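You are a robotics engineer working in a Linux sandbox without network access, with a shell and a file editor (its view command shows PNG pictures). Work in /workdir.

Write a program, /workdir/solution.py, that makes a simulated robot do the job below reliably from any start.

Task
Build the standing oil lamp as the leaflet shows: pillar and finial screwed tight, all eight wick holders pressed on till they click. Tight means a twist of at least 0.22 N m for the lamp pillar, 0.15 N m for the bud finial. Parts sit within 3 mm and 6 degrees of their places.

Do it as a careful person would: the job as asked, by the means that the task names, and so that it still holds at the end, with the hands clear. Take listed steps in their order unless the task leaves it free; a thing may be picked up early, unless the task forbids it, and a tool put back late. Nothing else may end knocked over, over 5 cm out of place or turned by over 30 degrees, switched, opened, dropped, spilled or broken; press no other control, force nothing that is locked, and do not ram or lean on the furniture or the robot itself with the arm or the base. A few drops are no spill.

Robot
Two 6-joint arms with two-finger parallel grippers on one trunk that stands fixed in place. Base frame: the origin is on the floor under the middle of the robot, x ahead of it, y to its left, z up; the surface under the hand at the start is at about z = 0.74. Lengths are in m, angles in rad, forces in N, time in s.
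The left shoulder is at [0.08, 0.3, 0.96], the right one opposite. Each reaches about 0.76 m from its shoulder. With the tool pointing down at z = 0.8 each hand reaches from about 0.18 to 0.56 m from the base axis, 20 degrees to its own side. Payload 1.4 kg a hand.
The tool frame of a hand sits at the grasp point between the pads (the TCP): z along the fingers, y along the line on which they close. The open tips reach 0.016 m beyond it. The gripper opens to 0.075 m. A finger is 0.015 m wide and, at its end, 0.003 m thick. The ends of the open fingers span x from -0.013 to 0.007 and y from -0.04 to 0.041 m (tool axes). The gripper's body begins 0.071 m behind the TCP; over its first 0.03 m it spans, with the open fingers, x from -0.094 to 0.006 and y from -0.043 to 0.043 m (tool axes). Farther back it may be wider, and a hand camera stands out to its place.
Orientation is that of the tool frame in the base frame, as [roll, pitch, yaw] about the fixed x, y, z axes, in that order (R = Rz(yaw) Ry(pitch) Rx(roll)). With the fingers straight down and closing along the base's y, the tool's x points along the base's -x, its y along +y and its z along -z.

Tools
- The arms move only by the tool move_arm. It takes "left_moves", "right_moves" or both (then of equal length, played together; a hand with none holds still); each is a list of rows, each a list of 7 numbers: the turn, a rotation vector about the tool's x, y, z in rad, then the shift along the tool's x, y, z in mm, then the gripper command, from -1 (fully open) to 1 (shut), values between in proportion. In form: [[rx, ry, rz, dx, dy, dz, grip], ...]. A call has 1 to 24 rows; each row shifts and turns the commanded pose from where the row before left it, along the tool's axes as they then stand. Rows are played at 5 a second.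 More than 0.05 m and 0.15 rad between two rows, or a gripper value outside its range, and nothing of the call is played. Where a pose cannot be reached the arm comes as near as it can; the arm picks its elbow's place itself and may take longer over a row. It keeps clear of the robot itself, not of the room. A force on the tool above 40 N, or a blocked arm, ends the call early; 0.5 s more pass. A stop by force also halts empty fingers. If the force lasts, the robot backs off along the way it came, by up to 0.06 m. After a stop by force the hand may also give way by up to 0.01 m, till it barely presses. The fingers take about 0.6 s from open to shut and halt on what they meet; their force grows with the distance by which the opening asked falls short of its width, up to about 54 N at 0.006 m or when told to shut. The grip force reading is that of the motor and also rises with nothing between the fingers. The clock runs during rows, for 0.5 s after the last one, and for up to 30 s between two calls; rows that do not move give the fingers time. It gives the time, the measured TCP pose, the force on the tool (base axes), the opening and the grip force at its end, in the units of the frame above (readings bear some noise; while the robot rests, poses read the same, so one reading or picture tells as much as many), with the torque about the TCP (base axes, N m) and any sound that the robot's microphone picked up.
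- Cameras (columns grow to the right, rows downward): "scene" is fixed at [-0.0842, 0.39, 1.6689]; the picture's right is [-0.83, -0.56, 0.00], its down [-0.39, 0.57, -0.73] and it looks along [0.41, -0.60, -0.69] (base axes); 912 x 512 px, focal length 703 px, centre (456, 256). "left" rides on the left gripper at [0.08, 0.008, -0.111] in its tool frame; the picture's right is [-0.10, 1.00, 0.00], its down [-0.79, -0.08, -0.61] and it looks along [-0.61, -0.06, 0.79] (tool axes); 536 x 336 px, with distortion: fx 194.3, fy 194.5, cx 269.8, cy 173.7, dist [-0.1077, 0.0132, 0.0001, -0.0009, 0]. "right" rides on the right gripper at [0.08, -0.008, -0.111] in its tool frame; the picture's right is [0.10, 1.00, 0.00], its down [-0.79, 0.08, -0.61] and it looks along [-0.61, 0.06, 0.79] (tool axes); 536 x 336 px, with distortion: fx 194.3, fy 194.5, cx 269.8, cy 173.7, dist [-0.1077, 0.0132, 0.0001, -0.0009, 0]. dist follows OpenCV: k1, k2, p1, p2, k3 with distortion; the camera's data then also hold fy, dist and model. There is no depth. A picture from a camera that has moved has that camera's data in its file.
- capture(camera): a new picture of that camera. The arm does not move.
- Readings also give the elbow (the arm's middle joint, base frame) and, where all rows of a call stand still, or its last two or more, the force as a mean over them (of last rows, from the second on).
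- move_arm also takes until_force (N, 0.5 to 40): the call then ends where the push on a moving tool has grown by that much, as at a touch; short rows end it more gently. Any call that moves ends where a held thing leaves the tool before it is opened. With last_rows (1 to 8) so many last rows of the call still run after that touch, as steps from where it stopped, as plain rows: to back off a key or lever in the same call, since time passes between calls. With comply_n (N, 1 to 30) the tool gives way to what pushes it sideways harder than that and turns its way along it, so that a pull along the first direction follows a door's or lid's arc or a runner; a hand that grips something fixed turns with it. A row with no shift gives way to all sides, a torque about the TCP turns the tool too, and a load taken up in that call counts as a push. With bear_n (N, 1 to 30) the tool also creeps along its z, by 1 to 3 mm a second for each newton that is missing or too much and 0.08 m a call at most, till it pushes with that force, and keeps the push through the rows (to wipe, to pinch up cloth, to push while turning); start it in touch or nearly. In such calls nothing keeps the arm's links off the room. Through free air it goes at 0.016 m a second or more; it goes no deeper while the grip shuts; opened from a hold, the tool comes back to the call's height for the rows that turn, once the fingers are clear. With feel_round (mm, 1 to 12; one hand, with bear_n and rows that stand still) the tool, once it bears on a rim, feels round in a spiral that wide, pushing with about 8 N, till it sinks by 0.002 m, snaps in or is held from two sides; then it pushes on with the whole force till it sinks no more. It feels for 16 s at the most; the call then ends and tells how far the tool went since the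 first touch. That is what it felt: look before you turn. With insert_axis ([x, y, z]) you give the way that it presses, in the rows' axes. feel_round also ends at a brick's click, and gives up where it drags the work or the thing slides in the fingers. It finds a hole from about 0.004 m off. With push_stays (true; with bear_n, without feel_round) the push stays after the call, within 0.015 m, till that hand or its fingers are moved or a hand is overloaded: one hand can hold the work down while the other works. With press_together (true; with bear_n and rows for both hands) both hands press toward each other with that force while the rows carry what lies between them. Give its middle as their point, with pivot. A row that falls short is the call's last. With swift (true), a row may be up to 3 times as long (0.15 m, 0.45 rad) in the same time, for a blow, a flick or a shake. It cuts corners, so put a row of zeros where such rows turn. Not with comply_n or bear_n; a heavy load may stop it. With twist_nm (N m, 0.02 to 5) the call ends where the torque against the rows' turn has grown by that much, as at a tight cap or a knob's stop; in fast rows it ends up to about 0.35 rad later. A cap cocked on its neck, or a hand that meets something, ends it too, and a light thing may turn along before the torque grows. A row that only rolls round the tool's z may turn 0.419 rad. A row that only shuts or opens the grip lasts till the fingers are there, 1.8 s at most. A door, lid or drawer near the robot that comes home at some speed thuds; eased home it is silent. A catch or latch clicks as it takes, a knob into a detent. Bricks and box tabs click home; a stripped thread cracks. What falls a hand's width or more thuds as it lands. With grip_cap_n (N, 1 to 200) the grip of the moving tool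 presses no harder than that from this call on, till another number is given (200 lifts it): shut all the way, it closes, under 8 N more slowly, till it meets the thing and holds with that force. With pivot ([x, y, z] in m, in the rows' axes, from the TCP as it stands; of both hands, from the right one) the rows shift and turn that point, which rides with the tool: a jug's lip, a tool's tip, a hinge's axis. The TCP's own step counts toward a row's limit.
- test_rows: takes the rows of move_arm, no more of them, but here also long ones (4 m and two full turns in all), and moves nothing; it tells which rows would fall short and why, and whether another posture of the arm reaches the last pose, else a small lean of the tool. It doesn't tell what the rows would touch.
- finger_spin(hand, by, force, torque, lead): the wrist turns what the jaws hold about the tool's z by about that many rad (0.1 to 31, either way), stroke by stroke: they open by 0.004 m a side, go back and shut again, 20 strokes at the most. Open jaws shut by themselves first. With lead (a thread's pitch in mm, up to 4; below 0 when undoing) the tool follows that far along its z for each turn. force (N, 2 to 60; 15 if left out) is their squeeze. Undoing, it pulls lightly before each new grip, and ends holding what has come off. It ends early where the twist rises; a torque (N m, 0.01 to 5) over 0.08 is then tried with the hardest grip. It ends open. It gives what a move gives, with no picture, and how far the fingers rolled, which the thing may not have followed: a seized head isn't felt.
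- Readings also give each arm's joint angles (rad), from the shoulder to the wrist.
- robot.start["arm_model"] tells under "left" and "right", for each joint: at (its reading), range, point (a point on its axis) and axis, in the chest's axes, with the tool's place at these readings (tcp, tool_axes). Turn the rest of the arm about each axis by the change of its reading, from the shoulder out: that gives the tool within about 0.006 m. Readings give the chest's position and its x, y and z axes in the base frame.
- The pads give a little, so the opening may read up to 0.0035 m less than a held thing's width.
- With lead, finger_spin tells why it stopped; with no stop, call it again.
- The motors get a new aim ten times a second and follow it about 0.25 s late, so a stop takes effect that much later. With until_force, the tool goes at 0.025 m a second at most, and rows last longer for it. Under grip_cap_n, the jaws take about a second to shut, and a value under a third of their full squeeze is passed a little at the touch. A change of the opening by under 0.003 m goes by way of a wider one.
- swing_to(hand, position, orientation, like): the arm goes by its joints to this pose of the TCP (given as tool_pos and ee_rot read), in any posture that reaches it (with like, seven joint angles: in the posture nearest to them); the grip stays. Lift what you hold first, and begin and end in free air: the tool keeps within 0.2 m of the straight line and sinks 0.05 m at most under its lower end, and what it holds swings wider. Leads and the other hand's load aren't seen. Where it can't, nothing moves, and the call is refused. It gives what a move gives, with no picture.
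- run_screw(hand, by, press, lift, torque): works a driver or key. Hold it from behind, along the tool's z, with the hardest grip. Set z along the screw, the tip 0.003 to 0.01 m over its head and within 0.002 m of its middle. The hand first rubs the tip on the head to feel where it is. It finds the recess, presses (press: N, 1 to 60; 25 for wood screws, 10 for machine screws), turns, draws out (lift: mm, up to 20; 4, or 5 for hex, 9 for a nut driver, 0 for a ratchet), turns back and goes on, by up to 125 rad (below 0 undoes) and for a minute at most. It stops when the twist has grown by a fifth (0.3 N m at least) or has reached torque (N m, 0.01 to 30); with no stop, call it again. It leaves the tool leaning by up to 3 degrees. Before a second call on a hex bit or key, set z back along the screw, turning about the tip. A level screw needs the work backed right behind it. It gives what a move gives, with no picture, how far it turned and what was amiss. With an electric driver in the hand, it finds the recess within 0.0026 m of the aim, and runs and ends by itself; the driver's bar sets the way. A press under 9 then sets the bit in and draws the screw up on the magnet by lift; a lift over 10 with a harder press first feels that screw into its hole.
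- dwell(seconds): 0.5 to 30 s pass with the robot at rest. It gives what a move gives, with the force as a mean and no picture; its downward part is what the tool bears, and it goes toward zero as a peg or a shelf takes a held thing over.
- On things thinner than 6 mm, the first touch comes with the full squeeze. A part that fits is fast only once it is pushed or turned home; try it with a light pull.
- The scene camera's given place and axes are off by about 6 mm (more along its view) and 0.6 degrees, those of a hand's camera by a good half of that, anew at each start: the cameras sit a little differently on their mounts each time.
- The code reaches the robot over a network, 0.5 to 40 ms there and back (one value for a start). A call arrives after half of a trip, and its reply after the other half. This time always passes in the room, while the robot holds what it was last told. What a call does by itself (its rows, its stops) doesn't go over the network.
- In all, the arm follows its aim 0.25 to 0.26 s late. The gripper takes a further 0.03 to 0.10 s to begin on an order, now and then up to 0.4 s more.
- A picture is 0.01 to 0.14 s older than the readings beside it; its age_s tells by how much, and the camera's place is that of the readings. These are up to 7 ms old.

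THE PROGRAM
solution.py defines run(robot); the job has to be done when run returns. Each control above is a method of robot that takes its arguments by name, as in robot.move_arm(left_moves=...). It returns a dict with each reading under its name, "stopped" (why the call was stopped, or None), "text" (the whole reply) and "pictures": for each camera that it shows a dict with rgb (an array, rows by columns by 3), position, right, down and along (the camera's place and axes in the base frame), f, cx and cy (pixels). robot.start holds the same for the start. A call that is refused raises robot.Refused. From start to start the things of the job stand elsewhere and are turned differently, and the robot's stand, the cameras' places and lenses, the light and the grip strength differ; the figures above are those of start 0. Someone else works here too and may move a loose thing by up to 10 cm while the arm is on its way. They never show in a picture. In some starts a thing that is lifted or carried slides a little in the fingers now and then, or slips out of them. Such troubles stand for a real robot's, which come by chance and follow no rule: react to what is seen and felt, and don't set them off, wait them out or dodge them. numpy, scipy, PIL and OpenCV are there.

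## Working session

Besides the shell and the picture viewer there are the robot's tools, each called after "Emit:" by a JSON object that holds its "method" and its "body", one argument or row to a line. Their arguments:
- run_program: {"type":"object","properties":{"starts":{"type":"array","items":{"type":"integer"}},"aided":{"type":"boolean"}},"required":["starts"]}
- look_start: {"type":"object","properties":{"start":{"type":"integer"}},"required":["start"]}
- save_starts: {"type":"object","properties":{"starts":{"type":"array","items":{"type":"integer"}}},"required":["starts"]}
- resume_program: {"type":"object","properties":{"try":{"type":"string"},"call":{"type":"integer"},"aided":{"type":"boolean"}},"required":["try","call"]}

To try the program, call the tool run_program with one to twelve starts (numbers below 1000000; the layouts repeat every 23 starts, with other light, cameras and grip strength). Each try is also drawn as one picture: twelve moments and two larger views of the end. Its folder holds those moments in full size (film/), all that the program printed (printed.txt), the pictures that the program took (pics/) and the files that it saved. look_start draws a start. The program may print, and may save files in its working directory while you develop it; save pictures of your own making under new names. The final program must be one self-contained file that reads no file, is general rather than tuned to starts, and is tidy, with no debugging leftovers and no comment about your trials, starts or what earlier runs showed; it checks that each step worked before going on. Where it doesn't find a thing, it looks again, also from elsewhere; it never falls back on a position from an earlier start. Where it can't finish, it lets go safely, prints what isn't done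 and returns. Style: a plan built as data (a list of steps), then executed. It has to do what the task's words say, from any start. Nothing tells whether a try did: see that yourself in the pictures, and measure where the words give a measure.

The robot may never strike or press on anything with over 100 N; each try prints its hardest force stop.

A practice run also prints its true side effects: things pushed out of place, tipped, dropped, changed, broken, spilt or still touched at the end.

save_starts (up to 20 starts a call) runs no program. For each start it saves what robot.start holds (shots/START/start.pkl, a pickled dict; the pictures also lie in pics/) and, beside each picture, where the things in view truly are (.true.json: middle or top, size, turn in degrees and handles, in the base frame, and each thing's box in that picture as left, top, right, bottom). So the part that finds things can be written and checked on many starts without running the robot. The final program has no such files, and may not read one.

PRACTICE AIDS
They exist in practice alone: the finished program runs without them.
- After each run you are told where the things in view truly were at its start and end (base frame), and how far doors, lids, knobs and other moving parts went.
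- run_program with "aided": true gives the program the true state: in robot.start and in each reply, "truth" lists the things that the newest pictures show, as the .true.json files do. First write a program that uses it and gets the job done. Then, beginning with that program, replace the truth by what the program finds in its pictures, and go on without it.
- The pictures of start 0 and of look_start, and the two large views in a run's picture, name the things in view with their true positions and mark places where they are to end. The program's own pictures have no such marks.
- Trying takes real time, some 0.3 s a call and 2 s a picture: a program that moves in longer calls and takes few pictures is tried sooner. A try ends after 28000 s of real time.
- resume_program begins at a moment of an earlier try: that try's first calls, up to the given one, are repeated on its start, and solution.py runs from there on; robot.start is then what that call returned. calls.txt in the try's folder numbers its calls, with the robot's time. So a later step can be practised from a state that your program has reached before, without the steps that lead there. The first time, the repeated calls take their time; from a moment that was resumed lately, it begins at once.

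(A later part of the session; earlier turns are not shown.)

View /workdir/view/a.png

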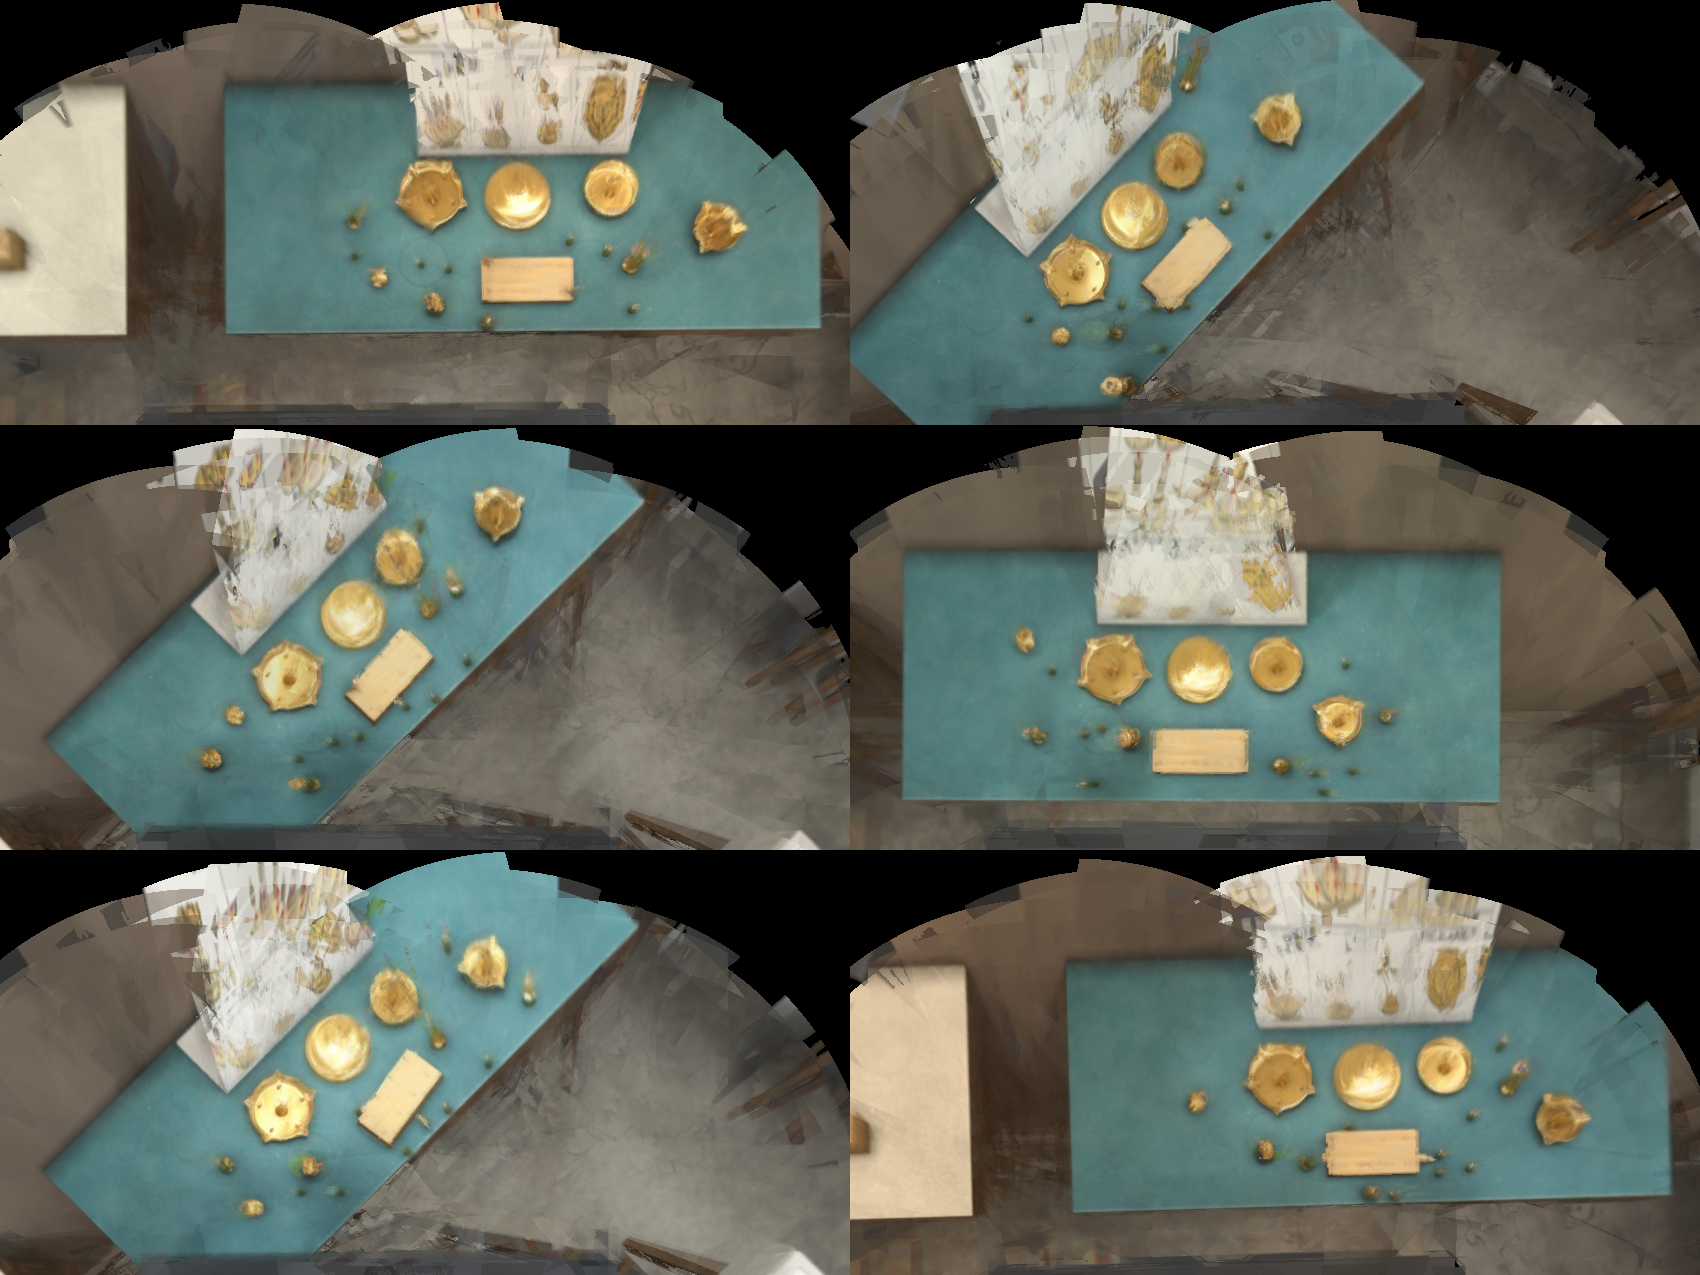

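```bash
cd /workdir; ls; ls src dev runs; wc -l src/*.py; cat src/a_base.py
```

```text
dev
pics
runs
shots
solution.py
src
start0
view
dev:
__pycache__
cal.py
crop.py
errors0.pkl
errors8.pkl
feas.py
fit1.py
hb.py
kin.py
lay.py
map0.pkl
mkviews.py
objs.pkl
pins.py
plot.py
pose_baluster.pkl
pose_drip.pkl
pose_finial.pkl
pose_five.pkl
pose_foot.pkl
pose_holder.pkl
pose_knop.pkl
pose_pillar.pkl
pose_ring.pkl
pose_three.pkl
prof.py
prof2.py
prof3.py
prof4.py
rb.py
sfm.py
show.py
t1.py
t2.py
t3.py
t4.py
t5.py
t6.py
tab.py
tour.py
views0.pkl
views8.pkl
xp.py

runs:
002_start1
004_start0
005_start0
005_start8
006_start0
006_start8
007_start0
008_start0
009_start0
010_start0
011_start0
012_start0
012_start5
013_start1
013_start10
013_start13
013_start15
013_start2
013_start5
013_start7
013_start9

src:
__pycache__
a_base.py
b_shapes.py
c_room.py
d_hand.py
  456 src/a_base.py
  159 src/b_shapes.py
   86 src/c_room.py
  123 src/d_hand.py
  824 total
import cv2
import numpy as np
from scipy import ndimage
from scipy.spatial.transform import Rotation

MM = 1e-3
DEG = np.pi / 180
TABLE_Z = 0.74
UP = np.array([0.0, 0.0, 1.0])


# ---------------------------------------------------------------- geometry

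def rot(vector):
    return cv2.Rodrigues(np.asarray(vector, float))[0]


def rotvec(matrix):
    return Rotation.from_matrix(matrix[:3, :3]).as_rotvec()


def pose(position=(0, 0, 0), axes=np.eye(3)):
    result = np.eye(4)
    result[:3, :3], result[:3, 3] = axes, position
    return result


def pose_from_axes(position, x, y, z):
    u, _, v = np.linalg.svd(np.array([x, y, z], float).T)
    return pose(position, u @ v)


def inverse(frame):
    return pose(-frame[:3, :3].T @ frame[:3, 3], frame[:3, :3].T)


def apply(frame, points):
    return np.asarray(points) @ frame[:3, :3].T + frame[:3, 3]


def apply_each(frames, points):
    return points @ np.swapaxes(frames[..., :3, :3], -1, -2) + frames[..., None, :3, 3]


def shifted(frames, shift):
    result = np.array(frames)
    result[..., :3, 3] += shift
    return result


def raised(frames, height):
    return shifted(frames, UP * height)


def turn_about(point, vector):
    """The motion that turns space about a line through a point."""
    axes = rot(vector)
    return pose(point - axes @ point, axes)


def between(a, b, share):
    axes = a[:3, :3] @ rot(share * rotvec(inverse(a) @ b))
    return pose(a[:3, 3] + share * (b[:3, 3] - a[:3, 3]), axes)


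def unit(vectors):
    return vectors / (np.linalg.norm(vectors, axis=-1, keepdims=True) + 1e-12)


def length(vectors):
    return np.linalg.norm(vectors, axis=-1)


def wrap(angle, period=2 * np.pi):
    return (angle + period / 2) % period - period / 2


def heading(vector):
    return np.arctan2(vector[1], vector[0])


def along(angle):
    return np.array([np.cos(angle), np.sin(angle), 0.0])


def turns(axis, angles):
    """Poses turned about the x, y or z axis (0, 1, 2), one for each angle."""
    angles, a, b = np.asarray(angles, float), (axis + 1) % 3, (axis + 2) % 3
    frames = np.tile(np.eye(4), angles.shape + (1, 1))
    frames[..., a, a] = frames[..., b, b] = np.cos(angles)
    frames[..., b, a], frames[..., a, b] = np.sin(angles), -np.sin(angles)
    return frames


def tool_turns(yaw, tilt=0.0, roll=0.0):
    """Fingers down with the gripper's body toward yaw, leaning toward yaw by tilt, rolled about the fingers."""
    return turns(2, yaw) @ turns(1, np.pi - np.asarray(tilt)) @ turns(2, roll)


def grid(*ranges):
    """All combinations of the ranges' values, one array for each range."""
    return [values.ravel() for values in np.meshgrid(*ranges, indexing="ij")]


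def thin(points, cell):
    return points[np.unique(np.floor(points / cell).astype(int), axis=0, return_index=True)[1]]


def segment_distance(points, a, b):
    share = np.clip(np.sum((points - a) * (b - a), -1) / np.sum((b - a) ** 2, -1), 0, 1)
    return length(points - a - share[..., None] * (b - a))


# ---------------------------------------------------------------- the arm as it really stands

class ArmModel:
    """Kinematics of one arm, and the errors between its readings and its true pose."""

    MOVING = [0, 1, 3, 4, 5, 6]
    UPPER, FORE, WRIST, CRANK, ELBOW_BEND = 0.264, 0.2522, 0.074, 0.02, 0.2402
    HAND = np.array([0.044, 0.0, 0.1663])
    # joint zeros (6), camera turn (3), camera shift (3), sag per N m (joints 2 to 5), play (joints 4 and 5),
    # the base's lean (2) and shift (3)
    PRIOR = np.r_[np.zeros(12), np.array([0.05, 0.09, 0.25, 0.5, 0.1, 0.08]) * DEG, np.zeros(5)]
    SPREAD = np.r_[[3 * DEG] * 6, [0.35 * DEG] * 3, [4 * MM] * 3, np.array([0.02, 0.04, 0.15, 0.2, 0.05, 0.05]) * DEG,
                   [0.5 * DEG] * 2, 8 * MM, 8 * MM, 4 * MM]
    JITTER = np.array([0.08, 0.04, 0.05, 0.08, 0.12, 0.12]) * DEG

    def __init__(self, start, side):
        model, chest = start["arm_model"][side], np.array(start["chest position"])
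        self.side, self.mirror = side, 1 if side == "right" else -1
        self.at = np.array(model["at"])[self.MOVING]
        self.limits = np.array(model["range"])[self.MOVING]
        self.points = np.array(model["point"])[self.MOVING] + chest
        self.axes = unit(np.array(model["axis"])[self.MOVING])
        self.home = pose_from_axes(model["tcp"] + chest, *model["tool_axes"])
        self.base = np.r_[self.points[0, :2], self.points[1, 2]]
        self.mount = inverse(self.read(start)) @ camera_pose(start["pictures"][side])
        self.errors = self.PRIOR.copy()

    def read(self, reply):
        axes = Rotation.from_euler("xyz", reply[self.side + "_ee_rot"]).as_matrix()
        return pose(reply[self.side + "_tool_pos"], axes)

    def angles(self, reply):
        return np.array(reply[self.side + "_joint angles"])[self.MOVING]

    def chain(self, q):
        """The tool's pose, and a point and the axis of each joint."""
        frame, points, axes = np.eye(4), [], []
        for point, axis, angle in zip(self.points, self.axes, q - self.at):
            points.append(apply(frame, point))
            axes.append(frame[:3, :3] @ axis)
            frame = frame @ turn_about(point, axis * angle)
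        return frame @ self.home, np.array(points), np.array(axes)

    def solve(self, tools):
        """Joint angles for tool poses, and whether the arm is long enough for them."""
        tools = np.asarray(tools)
        wrist = tools[..., :3, 3] - tools[..., :3, :3] @ self.HAND - self.base
        bearing = np.arctan2(wrist[..., 1], wrist[..., 0])
        c, s = np.cos(bearing)[..., None], np.sin(bearing)[..., None]
        out = c * tools[..., 0, :3] + s * tools[..., 1, :3]
        side = c * tools[..., 1, :3] - s * tools[..., 0, :3]
        pitch = np.arctan2(out[..., 2], tools[..., 2, 2]) % (2 * np.pi)
        u = length(wrist[..., :2]) - self.CRANK - self.WRIST * np.sin(pitch)
        v = wrist[..., 2] - self.WRIST * np.cos(pitch)
        stretch = (u * u + v * v - self.UPPER ** 2 - self.FORE ** 2) / (2 * self.UPPER * self.FORE)
        bend = np.arccos(np.clip(stretch, -1, 1))
        shoulder = np.arctan2(u, v) - np.arctan2(self.FORE * np.sin(bend), self.UPPER + self.FORE * np.cos(bend))
        elbow = bend + self.ELBOW_BEND
        q = np.stack([self.mirror * bearing, shoulder, elbow, pitch - shoulder - elbow,
                      np.pi / 2 - self.mirror * np.arcsin(np.clip(side[..., 2], -1, 1)),
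                      self.mirror * np.arctan2(side[..., 0], side[..., 1])], -1)
        return q, abs(stretch) < 1

    def postures(self, tools):
        """Joint angles as they would read at true tool poses, and how far they keep from the joints' limits."""
        q, reached = self.solve(inverse(self.stand()) @ tools)
        q = q - self.errors[:6]
        return q, np.where(reached, self.margin(q), -1.0)

    def margin(self, q):
        limits = np.minimum(q - self.limits[:, 0], self.limits[:, 1] - q).min(-1)
        return np.minimum(limits, q[..., 2] - self.ELBOW_BEND - 3 * DEG)

    def tools(self, q):
        """True tool poses and skeletons for joint angles as read."""
        tools, skeletons = self.forward(q + self.errors[:6])
        return self.stand() @ tools, apply(self.stand(), skeletons)

    def forward(self, q):
        """Tool poses for arrays of joint angles, and the arm's skeleton: shoulder, elbow, wrist, the wrist's motor."""
        bearing, shoulder, elbow, wrist, swing, roll = np.moveaxis(np.asarray(q)[..., None], -2, 0)
        out = np.concatenate([np.cos(bearing), self.mirror * np.sin(bearing), 0 * bearing], -1)
        side = np.cross(UP, out)

        def way(pitch):
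            return np.sin(pitch) * out + np.cos(pitch) * UP

        pitch = shoulder + elbow + wrist
        first = self.base + self.CRANK * out
        second = first + self.UPPER * way(shoulder)
        third = second + self.FORE * way(shoulder + elbow - self.ELBOW_BEND)
        centre = third + self.WRIST * way(pitch)
        z = np.sin(swing) * way(pitch) + self.mirror * np.cos(swing) * side
        x, y = way(pitch + np.pi / 2), np.cross(z, way(pitch + np.pi / 2))
        x, y = np.cos(roll) * x + self.mirror * np.sin(roll) * y, np.cos(roll) * y - self.mirror * np.sin(roll) * x
        tools = np.zeros(out.shape[:-1] + (4, 4))
        tools[..., :3, :3], tools[..., 3, 3] = np.stack([x, y, z], -1), 1
        tools[..., :3, 3] = centre + tools[..., :3, :3] @ self.HAND
        return tools, np.stack([first, second, third, centre, centre + 0.06 * way(pitch - np.pi / 2)], -2)

    def error_terms(self, q):
        """How the error figures add up to each joint's error in this posture."""
        tool, points, axes = self.chain(q)
        wrist = apply(tool, -self.HAND)
        masses = [(1.4, (points[1] + points[2]) / 2), (1.0, (points[2] + points[3]) / 2),
                  (0.45, 0.7 * wrist + 0.3 * points[3]), (0.9, wrist + 0.053 * tool[:3, 2])]
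        terms = np.zeros((6, len(self.PRIOR)))
        terms[:, :6] = np.eye(6)
        for j in range(1, 5):
            moment = sum(mass * (centre - points[j]) for mass, centre in masses[j - 1:])
            torque = 9.81 * (axes[j, 1] * moment[0] - axes[j, 0] * moment[1])
            terms[j, 11 + j] = torque
            if j >= 3:
                terms[j, 13 + j] = np.tanh(torque / 0.03)
        return terms

    def stand(self):
        return shifted(turn_about(self.base, np.r_[self.errors[18:20], 0]), self.errors[20:23])

    def correction(self, q, slack=0.0):
        """The motion that takes the pose as read to the true pose."""
        true = self.stand() @ self.chain(q + self.error_terms(q) @ self.errors + slack)[0]
        return true @ inverse(self.chain(q)[0])

    def camera_in_tool(self):
        return self.mount @ pose(self.errors[9:12], rot(self.errors[6:9]))

    def twists(self, q, camera):
        """The camera's twist (turn, then shift at the origin) for each error figure and for each joint."""
        terms = self.error_terms(q)
        _, points, axes = self.chain(q + terms @ self.errors)
        points, axes = apply(self.stand(), points), axes @ self.stand()[:3, :3].T
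        joints = np.vstack([axes.T, np.cross(points, axes).T])
        figures = joints @ terms
        figures[:, 6:9] = np.vstack([camera[:3, :3], np.cross(camera[:3, 3], camera[:3, :3].T).T])
        figures[3:, 9:12] = camera[:3, :3]
        figures[:, 18:20] = np.vstack([np.eye(3), np.cross(self.base, np.eye(3)).T])[:, :2]
        figures[3:, 20:23] = np.eye(3)
        return figures, joints


# ---------------------------------------------------------------- pictures

def camera_pose(picture):
    return pose_from_axes(picture["position"], picture["right"], picture["down"], picture["along"])


def blur(image, sigma):
    return cv2.GaussianBlur(image, (0, 0), sigma)


def sample(image, pixels, outside=0.0):
    """Bilinear values of an image at an array of pixels."""
    flat = np.asarray(pixels, np.float32).reshape(-1, 2)
    padded = np.zeros((len(flat) // 512 + 1, 512, 2), np.float32)
    padded.reshape(-1, 2)[:len(flat)] = flat
    values = cv2.remap(image, padded, None, cv2.INTER_LINEAR, borderValue=(outside,) * 4)
    return values.reshape(-1, *image.shape[2:])[:len(flat)].reshape(np.shape(pixels)[:-1] + image.shape[2:])


class View:
    """A picture with its camera's pose, sorted into table and other things by colour."""

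    def __init__(self, picture, arm=None, reply=None):
        self.rgb = np.asarray(picture["rgb"]).astype(np.float32)
        self.focal = np.array([picture["f"], picture.get("fy", picture["f"])])
        self.centre = np.array([picture["cx"], picture["cy"]], float)
        self.dist = np.array(picture.get("dist", np.zeros(5)), float)
        self.given = self.camera = camera_pose(picture)
        self.arm, self.slack = arm, np.zeros(6)
        if arm:
            self.q, self.gap = arm.angles(reply), reply[arm.side + "_finger_gap"]
            self.place()
        smooth = blur(self.rgb, 0.8) + 6
        red, green, blue = np.moveaxis(np.log(smooth), 2, 0)
        teal = (green - red > 0.15) & (blue - red > 0.1) & (green - blue > -0.12)
        self.teal_level = np.median((blue - red)[teal]) if teal.sum() > 200 else 0.35
        self.table = (blue - red > 0.45 * self.teal_level) & (green - red > 0.12) & (green - blue > -0.12)

    def place(self):
        """Put the camera where the arm's model says that it was."""
        arm = self.arm
        self.tool = arm.correction(self.q, self.slack) @ self.given @ inverse(arm.mount)
        self.camera = self.tool @ arm.camera_in_tool()

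    @property
    def eye(self):
        return self.camera[:3, 3]

    def project(self, points):
        local = (points - self.eye) @ self.camera[:3, :3]
        x, y = np.moveaxis(local[..., :2] / np.maximum(local[..., 2:], 1e-4), -1, 0)
        k1, k2, p1, p2, _ = self.dist
        r2 = np.minimum(x * x + y * y, 6.0)
        scale = 1 + r2 * (k1 + k2 * r2)
        bent = [x * scale + 2 * p1 * x * y + p2 * (r2 + 2 * x * x), y * scale + p1 * (r2 + 2 * y * y) + 2 * p2 * x * y]
        return np.clip(np.stack(bent, -1) * self.focal + self.centre, -9e3, 9e3)

    def inside(self, pixels, border=2):
        rows, columns = self.rgb.shape[:2]
        return np.all((pixels > border) & (pixels < np.array([columns, rows]) - 1 - border), -1)


# ---------------------------------------------------------------- the table's grain as a reference

class TableMap:
    """A mosaic of the table top's grain. Matching pictures by it calibrates the arms and places each picture."""

    CELL, ORIGIN, SHAPE = 1.25 * MM, np.array([-0.05, -1.0]), (800, 1400)
    HALF_PATCH, STRIDE = 18, 24

    def __init__(self):
        self.total = np.zeros(self.SHAPE, np.float32)
        self.weight = np.zeros(self.SHAPE, np.float32)

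    @classmethod
    def points(cls, cells):
        xy = cls.ORIGIN + np.asarray(cells) * cls.CELL
        return np.concatenate([xy, np.full(xy.shape[:-1] + (1,), TABLE_Z)], -1)

    @classmethod
    def grain(cls, view):
        """The view's band-passed table grain seen from straight above, and the weight of each cell."""
        coarse = cls.points(np.moveaxis(np.mgrid[1.5:cls.SHAPE[0]:4, 1.5:cls.SHAPE[1]:4], 0, -1))
        pixels = cv2.resize(view.project(coarse).astype(np.float32), cls.SHAPE[::-1])
        distance = length(coarse - view.eye)
        sharp = np.clip(1.25 - distance ** 1.5 / np.sqrt(view.eye[2] - TABLE_Z) / view.focal[0] / (3.2 * MM), 0, 1)
        clear = cv2.erode(view.table.astype(np.uint8), np.ones((7, 7)), borderValue=0).astype(np.float32)
        weight = (cv2.remap(clear, pixels, None, cv2.INTER_LINEAR) > 0.99) * cv2.resize(
            sharp.astype(np.float32), cls.SHAPE[::-1])
        mask = (weight > 0).astype(np.float32)
        shade = cv2.remap(blur(np.log(view.rgb.sum(2) + 9), 0.5), pixels, None, cv2.INTER_LINEAR) * mask
        fine, broad = (blur(shade, sigma) / (blur(mask, sigma) + 1e-6) for sigma in (1.0, 3.2))
        return np.clip(fine - broad, -0.015, 0.015) * mask, weight

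    @classmethod
    def match(cls, first, second, reach):
        """Table points in the first grain picture, the same in the second, and how sure each pair is."""
        (a, mask_a), (b, mask_b) = [(image, (weight > 0).astype(np.float32)) for image, weight in (first, second)]
        half, steps = cls.HALF_PATCH, int(np.ceil(reach / cls.CELL)) + 1
        edge = half + steps
        cover = cv2.blur(mask_a * mask_b, (2 * half + 1,) * 2)[edge:-edge:cls.STRIDE, edge:-edge:cls.STRIDE]
        found = []
        for i, j in np.argwhere(cover > 0.4) * cls.STRIDE + edge:
            patch = np.s_[i - half:i + half + 1, j - half:j + half + 1]
            window = np.s_[i - edge:i + edge + 1, j - edge:j + edge + 1]
            cross, own, other, area = (cv2.matchTemplate(big, small, cv2.TM_CCORR) for big, small in (
                (b[window], a[patch]), (mask_b[window], a[patch] ** 2),
                (b[window] ** 2, mask_a[patch]), (mask_b[window], mask_a[patch])))
            score = cross / np.sqrt(np.maximum(own * other, 1e-10)) * (area > 0.25 * a[patch].size)
            sure = score * np.sqrt(np.maximum(area, 0) / a[patch].size)
            u, v = np.unravel_index(sure.argmax(), sure.shape)
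            if sure[u, v] < 0.33 or not (0 < u < 2 * steps and 0 < v < 2 * steps):
                continue
            fine = [np.clip((low - high) / (2 * min(low + high - 2 * top, -1e-6)), -1, 1)
                    for low, top, high in (score[u - 1:u + 2, v], score[u, v - 1:v + 2])]
            middle = np.argwhere(mask_a[patch] * mask_b[patch] > 0).mean(0) + (i - half, j - half)
            found.append([*middle, *(middle + (u - steps, v - steps) + fine), sure[u, v]])
        found = np.array(found).reshape(-1, 5)
        return cls.points(found[:, :2]), cls.points(found[:, 2:4]), found[:, 4]

    @staticmethod
    def ground(view, local):
        """Where rays (as points in the camera's frame) meet the table, and how that moves with the camera's twist."""
        rays = local @ view.camera[:3, :3].T
        points = view.eye + rays * ((TABLE_Z - view.eye[2]) / rays[:, 2:])
        slide = np.zeros((len(rays), 2, 3))
        slide[:, 0, 0] = slide[:, 1, 1] = 1
        slide[:, :, 2] = -rays[:, :2] / rays[:, 2:]
        return points[:, :2], np.concatenate([np.cross(points[:, None], slide), slide], 2)

    def calibrate(self, views, reaches=(0.04, 0.025, 0.01, 0.004, 0.003)):
        """Fit the arms' errors so that all views agree on the grain. Returns how many matches agree."""
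        agreeing = 0
        for reach in reaches:
            grains = [self.grain(view) for view in views]
            seen = [weight[::8, ::8] > 0 for _, weight in grains]
            links = []
            for i, view in enumerate(views):
                shared = [np.sum(seen[i] & seen[j]) for j in range(i)]
                for j in set(np.argsort(shared)[-4:]) | set(range(max(i - 2, 0), i)):
                    a, b, sure = self.match(grains[i], grains[j], reach)
                    if len(sure) >= 4:
                        links.append((i, j, apply(inverse(view.camera), a), apply(inverse(views[j].camera), b), sure))
            agreeing = self._adjust(views, links, reach)
        self.total[:], self.weight[:] = 0, 0
        for view in views:
            self.add(self.grain(view))
        return agreeing

    def _adjust(self, views, links, reach):
        arms = list({view.arm.side: view.arm for view in views}.values())
        count = len(ArmModel.PRIOR)
        spread = np.r_[np.tile(ArmModel.SPREAD, len(arms)), np.tile(ArmModel.JITTER, len(views))]
        agreeing = 0
        for scale in np.geomspace(reach / 2, max(reach / 16, 0.5 * MM), 10):
            twists = np.zeros((len(views), 6, len(spread)))
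            for i, view in enumerate(views):
                first, own = count * arms.index(view.arm), count * len(arms) + 6 * i
                twists[i, :, first:first + count], twists[i, :, own:own + 6] = view.arm.twists(view.q, view.camera)
            offset = np.concatenate([arm.errors - arm.PRIOR for arm in arms] + [view.slack for view in views])
            normal, pull, agreeing = np.diag(spread ** -2), offset / spread ** 2, 0
            for i, j, a, b, sure in links:
                (here, move_a), (there, move_b) = self.ground(views[i], a), self.ground(views[j], b)
                miss = length(here - there)
                weight = np.repeat(sure ** 2 / (1 + (miss / scale) ** 2) ** 2 / (1.5 * scale) ** 2, 2)
                move, both = np.concatenate([move_a, -move_b], 2).reshape(-1, 12), np.vstack([twists[i], twists[j]])
                normal += both.T @ ((move.T * weight) @ move) @ both
                pull += both.T @ ((move.T * weight) @ (here - there).ravel())
                agreeing += np.sum(miss < MM)
            step = -np.linalg.solve(normal, pull)
            for k, arm in enumerate(arms):
                arm.errors = arm.errors + step[count * k:count * (k + 1)]
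            for view, change in zip(views, step[count * len(arms):].reshape(-1, 6)):
                view.slack = view.slack + change
                view.place()
        return agreeing

    def add(self, grain):
        self.total += grain[0] * grain[1] ** 2
        self.weight += grain[1] ** 2

    def register(self, view):
        """Correct a hand camera's pose by the mosaic, and add the picture to it. True if they matched."""
        mosaic = (self.total / (self.weight + 1e-6), self.weight)
        a, b, sure = self.match(self.grain(view), mosaic, 5 * MM)
        local, spread, miss = apply(inverse(view.camera), a), 1.5 * ArmModel.JITTER, np.zeros(0)
        for scale in np.geomspace(3 * MM, 0.5 * MM, 8) if len(sure) >= 6 else ():
            here, move = self.ground(view, local)
            miss = length(here - b[:, :2])
            weight = np.repeat(sure ** 2 / (1 + (miss / scale) ** 2) ** 2 / scale ** 2, 2)
            move = move.reshape(-1, 6) @ view.arm.twists(view.q, view.camera)[1]
            view.slack = view.slack - np.linalg.solve(
                (move.T * weight) @ move + np.diag(spread ** -2),
                (move.T * weight) @ (here - b[:, :2]).ravel() + view.slack / spread ** 2)
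            view.place()
        view.matches = int(np.sum(miss < MM))
        if view.matches < 6:
            view.slack = np.zeros(6)
            view.place()
            return False
        self.add(self.grain(view))
        return True
```

```bash
cd /workdir; cat src/b_shapes.py src/c_room.py
```

```text
from a_base import *


# ---------------------------------------------------------------- the lamp's parts

class Shape:
    """A turned part, given by its profile in mm (radius, height), with beaks drawn out of its rim if it has any."""

    def __init__(self, name, profile, grip, beaks=0, beak=None, pins=(0, 0)):
        self.name, self.beaks = name, beaks
        self.grip_height, self.grip_width = np.array(grip) * MM
        self.profile = np.array(profile, float) * MM
        self.height = self.profile[:, 1].max()
        pieces = [np.linspace(a, b, int(length(b - a) / (3 * MM)) + 1, endpoint=False)
                  for a, b in zip(self.profile, self.profile[1:])]
        radii, heights = np.vstack(pieces + [self.profile[-1:]]).T[:, :, None]
        count = 180 if beaks else 96 if radii.max() > 30 * MM else 48
        angles = np.arange(count) * 2 * np.pi / count
        heights = heights + 0 * angles
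        if beaks:
            reach, half_width, rise, power = beak
            point = np.clip(1 - abs(wrap(angles, 2 * np.pi / beaks)) / (half_width * DEG), 0, 1) ** power
            share = np.clip((radii - radii.max()) / (9 * MM) + 1, 0, 1) * point
            radii, heights = radii + share * reach * MM, heights + share * rise * MM
        self.grid = np.stack([radii * np.cos(angles), radii * np.sin(angles), heights], -1)
        self.radius = float(length(self.grid[..., :2]).max())
        low, high = self.grid[:-1], self.grid[1:]
        self.quads = np.stack([low, np.roll(low, -1, 1), np.roll(high, -1, 1), high], 2)
        self.middles = self.quads.mean(2)
        self.normals = unit(np.cross(self.quads[:, :, 2] - self.quads[:, :, 0],
                                     self.quads[:, :, 3] - self.quads[:, :, 1]))
        self.pins = [(pins[0] * along(2 * np.pi * k / beaks) + pins[1] * UP) * MM for k in range(beaks)]
        pins = [pin + UP * height * MM + along(angle) * 1.8 * MM
                for pin in self.pins for height in (3, 7) for angle in np.arange(4) * np.pi / 2]
        self.cloud = np.vstack([thin(self.grid[:len(pieces[0]) - 1:-1].reshape(-1, 3), 3.5 * MM), *pins])
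        self.hull = np.array([along(angle) * self.radius + UP * height
                              for angle in np.arange(8) * np.pi / 4 for height in (0, self.height)])

    def distance(self, points):
        """Roughly, from points in the part's frame to the cylinder round it."""
        return np.maximum(length(points[..., :2]) - self.radius, abs(points[..., 2] - self.height / 2) - self.height / 2)

    def outline(self, view, frame):
        """Points of the part (in its own frame) on its outline in a view, and the outward normals in the picture."""
        eye = apply(inverse(frame), view.eye)
        front = np.sum(self.normals * (eye - self.middles), -1) > 0
        k, j = np.nonzero(front[:-1] != front[1:])
        m, n = np.nonzero(front != np.roll(front, -1, 1))
        ends = np.vstack([self.quads[k, j, 2:], self.quads[m, n, 1:3]])
        hidden = np.vstack([self.middles[k + front[k, j], j], self.middles[m, (n + front[m, n]) % front.shape[1]]])
        pixels = view.project(apply(frame, ends))
        middle, run = pixels.mean(1), pixels[:, 1] - pixels[:, 0]
        normals = unit(run[:, ::-1] * (1, -1))
        normals *= np.sign(np.sum(normals * (middle - view.project(apply(frame, hidden))), 1))[:, None]
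        keep = view.inside(middle, 5)
        if keep.any():
            corner = middle[keep].min(0) - 4
            mask = self.paint(view, frame, corner, middle[keep].max(0) + 4 - corner, 2, front)
            keep &= sample(mask, (middle + normals - corner) * 2) < 0.5
        return ends.mean(1)[keep], normals[keep], np.minimum(length(run), 2.0)[keep]

    def paint(self, view, frame, corner, size, zoom=1, front=None):
        """The part's silhouette within a window of the view."""
        if front is None:
            front = np.sum(self.normals * (apply(inverse(frame), view.eye) - self.middles), -1) > 0
        mask = np.zeros(np.ceil(np.asarray(size)[::-1] * zoom).astype(int), np.float32)
        for quad in np.int32((view.project(apply(frame, self.quads[front])) - corner) * zoom * 16):
            cv2.fillConvexPoly(mask, quad, 1.0, shift=4)
        return mask


def dish_profile(rim, rim_height, height):
    """Only a dish's bright lip counts as its outline: the wall below mirrors the table."""
    return [(0, rim_height - 1.6), (rim - 1, rim_height - 1.5), (rim, rim_height - 0.8), (rim - 0.7, rim_height),
            (rim - 9, 3), (12.2, 3), (12.2, height), (0, height)]


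FOOT = Shape("foot", [(0, 2), (65.3, 2), (65.3, 7.2), (61.3, 11.6), (56, 14), (42, 21.5), (21.5, 28), (21.5, 32),
                      (3.7, 32), (3.9, 113), (3, 114), (0, 114)], (70, 7.6))
DRIP_PLATE = Shape("drip plate", dish_profile(53.4, 12.1, 24), (15.5, 25.4))
KNOP = Shape("knop", [(0, 0), (12.8, 0), (12.8, 3), (21.5, 14.7), (21.5, 19), (12.8, 27), (12.6, 30), (0, 30)],
             (14, 43))
RING = Shape("ribbed ring", [(0, 0), (14.5, 0), (17.3, 2.7), (17.3, 15), (15, 17.6), (0, 17.6)], (12.5, 34.6))
PILLAR = Shape("pillar", [(0, 0), (16, 0), (16, 5), (11.8, 9), (11.8, 33), (17.2, 37), (17.2, 40.2), (2.9, 40.2),
                          (3, 127), (2, 128), (0, 128)], (68, 6))
FIVE_DISH = Shape("five-beaked dish", dish_profile(63.4, 12.1, 24), (15.5, 25.4), 5, (13.6, 10.9, 0.85, 1.05), (45, 3))
BALUSTER = Shape("baluster", [(0, 0), (12.4, 0), (12.4, 2), (8.5, 6.4), (15.4, 14.5), (15.4, 17.6), (9.2, 28),
                              (12.4, 30), (12.4, 32), (0, 32)], (14, 31))
THREE_DISH = Shape("three-beaked dish", dish_profile(45.1, 12.4, 22), (15.5, 25.4), 3, (14.1, 15.9, 0.9, 1.35), (26, 3))
FINIAL = Shape("finial", [(0, 0), (13.4, 0), (13.4, 12.5), (7, 15.5), (12, 21), (12.9, 27), (7.1, 38.4), (1, 48),
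                          (0, 48)], (25, 26))
HOLDER = Shape("wick holder", [(0, 0), (6.85, 0), (6.85, 16.7), (3.8, 20.2), (1.9, 20.5), (2.8, 24.3), (1.1, 31),
                               (0, 31)], (13, 13.7))


def edge_image(view):
    """Colour channels in which the outlines of brass stand out more than its highlights."""
    if not hasattr(view, "edges"):
        red, green, blue = np.moveaxis(np.sqrt(blur(view.rgb, 0.5) + 4), 2, 0)
        view.edges = np.dstack([red - blue, 1.5 * (green - (red + blue) / 2), 0.2 * (red + green + blue) / 3])
    return view.edges


def find_edges(view, pixels, normals, reach):
    """For outline points, how far out along their normals the edge lies (pixels), and how clear it is."""
    steps = np.arange(-reach - 1, reach + 1.01, 0.5)
    strip = sample(edge_image(view), pixels[:, None] + steps[:, None] * normals[:, None])
    slope = length(strip[:, 2:] - strip[:, :-2])
    left, peak, right = slope[:, :-2], slope[:, 1:-1], slope[:, 2:]
    score = (peak >= left) * (peak > right) * np.minimum(peak, 0.6) * np.exp(-0.7 * (steps[2:-2] / reach) ** 2)
    rows, best = np.arange(len(pixels)), score.argmax(1)
    left, peak, right = left[rows, best], peak[rows, best], right[rows, best]
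    offset = steps[2:-2][best] + 0.25 * (left - right) / np.minimum(left + right - 2 * peak, -1e-6)
    return offset, np.clip((peak - 0.06) / 0.25, 0, 1) * (score[rows, best] > 0)


def fit(shape, frame, views, spread, reaches=(4, 3, 2, 2), carried=False):
    """Refine a part's pose on its outline. spread is the prior's deviation: turn, then shift, in the frame's parent.

    Returns the pose and the share of the outline that was found.
    """
    spread, total, found = np.maximum(spread, 1e-7), np.zeros(6), 0.0
    for reach in reaches:
        normal, pull, hits, count = np.diag(spread ** -2.0), -total / spread ** 2, 0.0, 1e-6
        for view in views:
            parent = view.tool if carried else np.eye(4)
            local, normals, spans = shape.outline(view, parent @ frame)
            if len(local) < 5:
                continue
            points = apply(frame, local)
            pixels = view.project(apply(parent, points))
            offset, clear = find_edges(view, pixels, normals, reach)
            gain = np.stack([np.sum((view.project(apply(parent, points + 1e-4 * axis)) - pixels) * normals, 1)
                             for axis in np.eye(3)], 1) / 1e-4
            rows = np.c_[np.cross(points - frame[:3, 3], gain), gain]
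            weight = spans * clear / (1 + (offset / (0.35 * reach)) ** 2) ** 2
            normal += (rows.T * weight) @ rows
            pull += (rows.T * weight) @ offset
            hits, count = hits + np.sum(spans * clear * (abs(offset) < 1)), count + spans.sum()
        step = np.linalg.solve(normal, pull)
        total, found = total + step, hits / count
        frame = pose(frame[:3, 3] + step[3:], rot(step[:3]) @ frame[:3, :3])
    return frame, found


def search(shape, frame, views, reach, step):
    """The shift over the table that best puts the part's outline between brass and table in all views."""
    shifts = np.c_[np.mgrid[-reach:reach + 1e-9:step, -reach:reach + 1e-9:step].reshape(2, -1).T]
    shifts = np.c_[shifts, np.zeros(len(shifts))]
    score = np.zeros(len(shifts))
    for view in views:
        local, normals, spans = shape.outline(view, frame)
        if len(local) < 5:
            continue
        keep = np.searchsorted(np.cumsum(spans), np.linspace(0.01, 0.99, 40) * spans.sum())
        pixels = view.project(apply(frame, local[keep]) + shifts[:, None])
        table = blur(view.table.astype(np.float32), 0.8)
        score += np.mean(sample(table, pixels + 2 * normals[keep]) - sample(table, pixels - 1.5 * normals[keep]), 1)
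    return shifted(frame, shifts[score.argmax()]), score.max() / len(views)
from b_shapes import *
from scipy.spatial import ConvexHull


# ---------------------------------------------------------------- the room that an arm takes up

class Solid:
    """Convex blocks, given by their corners in mm, with a table of distances to them."""

    def __init__(self, blocks, cell):
        blocks = [np.array(block, float) * MM for block in blocks]
        self.corners, self.cell = np.vstack(blocks), cell
        self.low = self.corners.min(0) - 0.045
        self.last = np.int32((self.corners.max(0) + 0.045 - self.low) / cell)
        filled = np.zeros(self.last + 1, bool)
        for block in blocks:
            first, last = (np.int32((end - self.low) / cell) for end in (block.min(0), block.max(0) + 2 * cell))
            window = tuple(slice(a, b) for a, b in zip(first, last))
            points, planes = np.moveaxis(np.mgrid[window], 0, -1) * cell + self.low, ConvexHull(block).equations
            filled[window] |= np.all(points @ planes[:, :3].T + planes[:, 3] < cell / 3, -1)
        inner, outer = ndimage.distance_transform_edt(filled), ndimage.distance_transform_edt(~filled)
        self.table = np.float32((outer - inner) * cell)

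    def distance(self, points):
        cells = np.clip(np.int32((points - self.low) / self.cell + 0.5), 0, self.last)
        return self.table[cells[..., 0], cells[..., 1], cells[..., 2]]


def slabs(*levels):
    """Corners of a block from its sections (z, x from, x to, y from, y to)."""
    return [(x, y, z) for z, *sides in levels for x in sides[:2] for y in sides[2:]]


FINGER = Solid([slabs((16, -8, 6.5, 0, 3), (0, -20, 6.5, 0, 5), (-20, -35, 6.5, 0, 10)),
                slabs((-20, -35, 6.5, 0, 10), (-38, -55, 6.5, 0, 17)),
                slabs((-38, -55, 6.5, 0, 17), (-52, -94, 6.5, 0, 23), (-64, -94, 6.5, 0, 15))], MM)
PALM = Solid([slabs((-64, -94, 6.5, -43, 43), (-101, -94, 6.5, -43, 43)),
              [(-44 + 31 * np.cos(a), 31 * np.sin(a), z) for a in np.arange(8) * np.pi / 4 for z in (-95, -200)],
              slabs((-100, -96, -60, -18, 18), (-136, -96, -60, -18, 18)),
              slabs((-125, -44, 90, -16, 16), (-139, -44, 90, -16, 16)),
              [(x, y, z) for x, z in ((95, -113), (113, -133), (93, -149), (76, -129)) for y in (-22, 22)]], 2 * MM)


def hand_corners(gap):
    finger = FINGER.corners + (0, gap / 2, 0)
    return np.vstack([finger, finger * (1, -1, 1), PALM.corners])


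def hand_distance(local, gap):
    """Distance from points in the tool frame to the hand."""
    beside = np.stack([local[..., 0], abs(local[..., 1]) - gap / 2, local[..., 2]], -1)
    return np.minimum(FINGER.distance(beside), PALM.distance(local))


def trunk_distance(corners):
    beyond = np.stack([corners[..., 0] - 0.165, abs(corners[..., 1]) - 0.45, corners[..., 2] - 0.88], -1)
    return beyond.max(-1).min(-1)


def clearance(model, q, gap, points, load=None):
    """For arrays of joint angles, how far the arm, its hand and its load keep from points, table and trunk.

    The further a place is from the fingertips, the less exactly it is known, and the more room it is given.
    """
    tools, skeletons = model.tools(q)
    own = hand_corners(gap)
    corners = apply_each(tools, own)
    room = np.minimum((corners[..., 2] - TABLE_Z - 0.02 * length(own)).min(-1),
                      trunk_distance(apply_each(model.forward(q)[0], own)))
    room = np.minimum(room, trunk_distance(corners) + 0.015)
    room = np.minimum(room, segment_distance(corners, skeletons[:, :1], skeletons[:, 1:2]).min(-1) - 0.055)
    room = np.minimum(room, segment_distance(corners, model.base, model.base - 0.1 * UP).min(-1) - 0.09)
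    low, high = corners.min((0, 1)) - 0.09, corners.max((0, 1)) + 0.09
    near = np.float32(points[np.all((points > low) & (points < high), 1)])
    tall = thin(points[points[:, 2] > TABLE_Z + 0.09], 0.012)
    for part in np.array_split(np.arange(len(q)), len(q) // 40 + 1):
        frames = np.float32(tools[part])
        local = (near - frames[:, None, :3, 3]) @ frames[:, :3, :3]
        found = [hand_distance(local, gap) - 0.02 * np.minimum(length(local), 0.2)]
        for link, radius in enumerate((0.055, 0.06, 0.045, 0.042)):
            found.append(segment_distance(tall, skeletons[part, link, None], skeletons[part, link + 1, None]) - radius)
        if load:
            found.append(load.shape.distance(apply(inverse(load.in_hand), local)))
            found.append(apply_each(tools[part] @ load.in_hand, load.shape.hull)[..., 2] - TABLE_Z)
        room[part] = np.minimum(room[part], np.concatenate(found, 1).min(1, initial=0.04))
    return room
```

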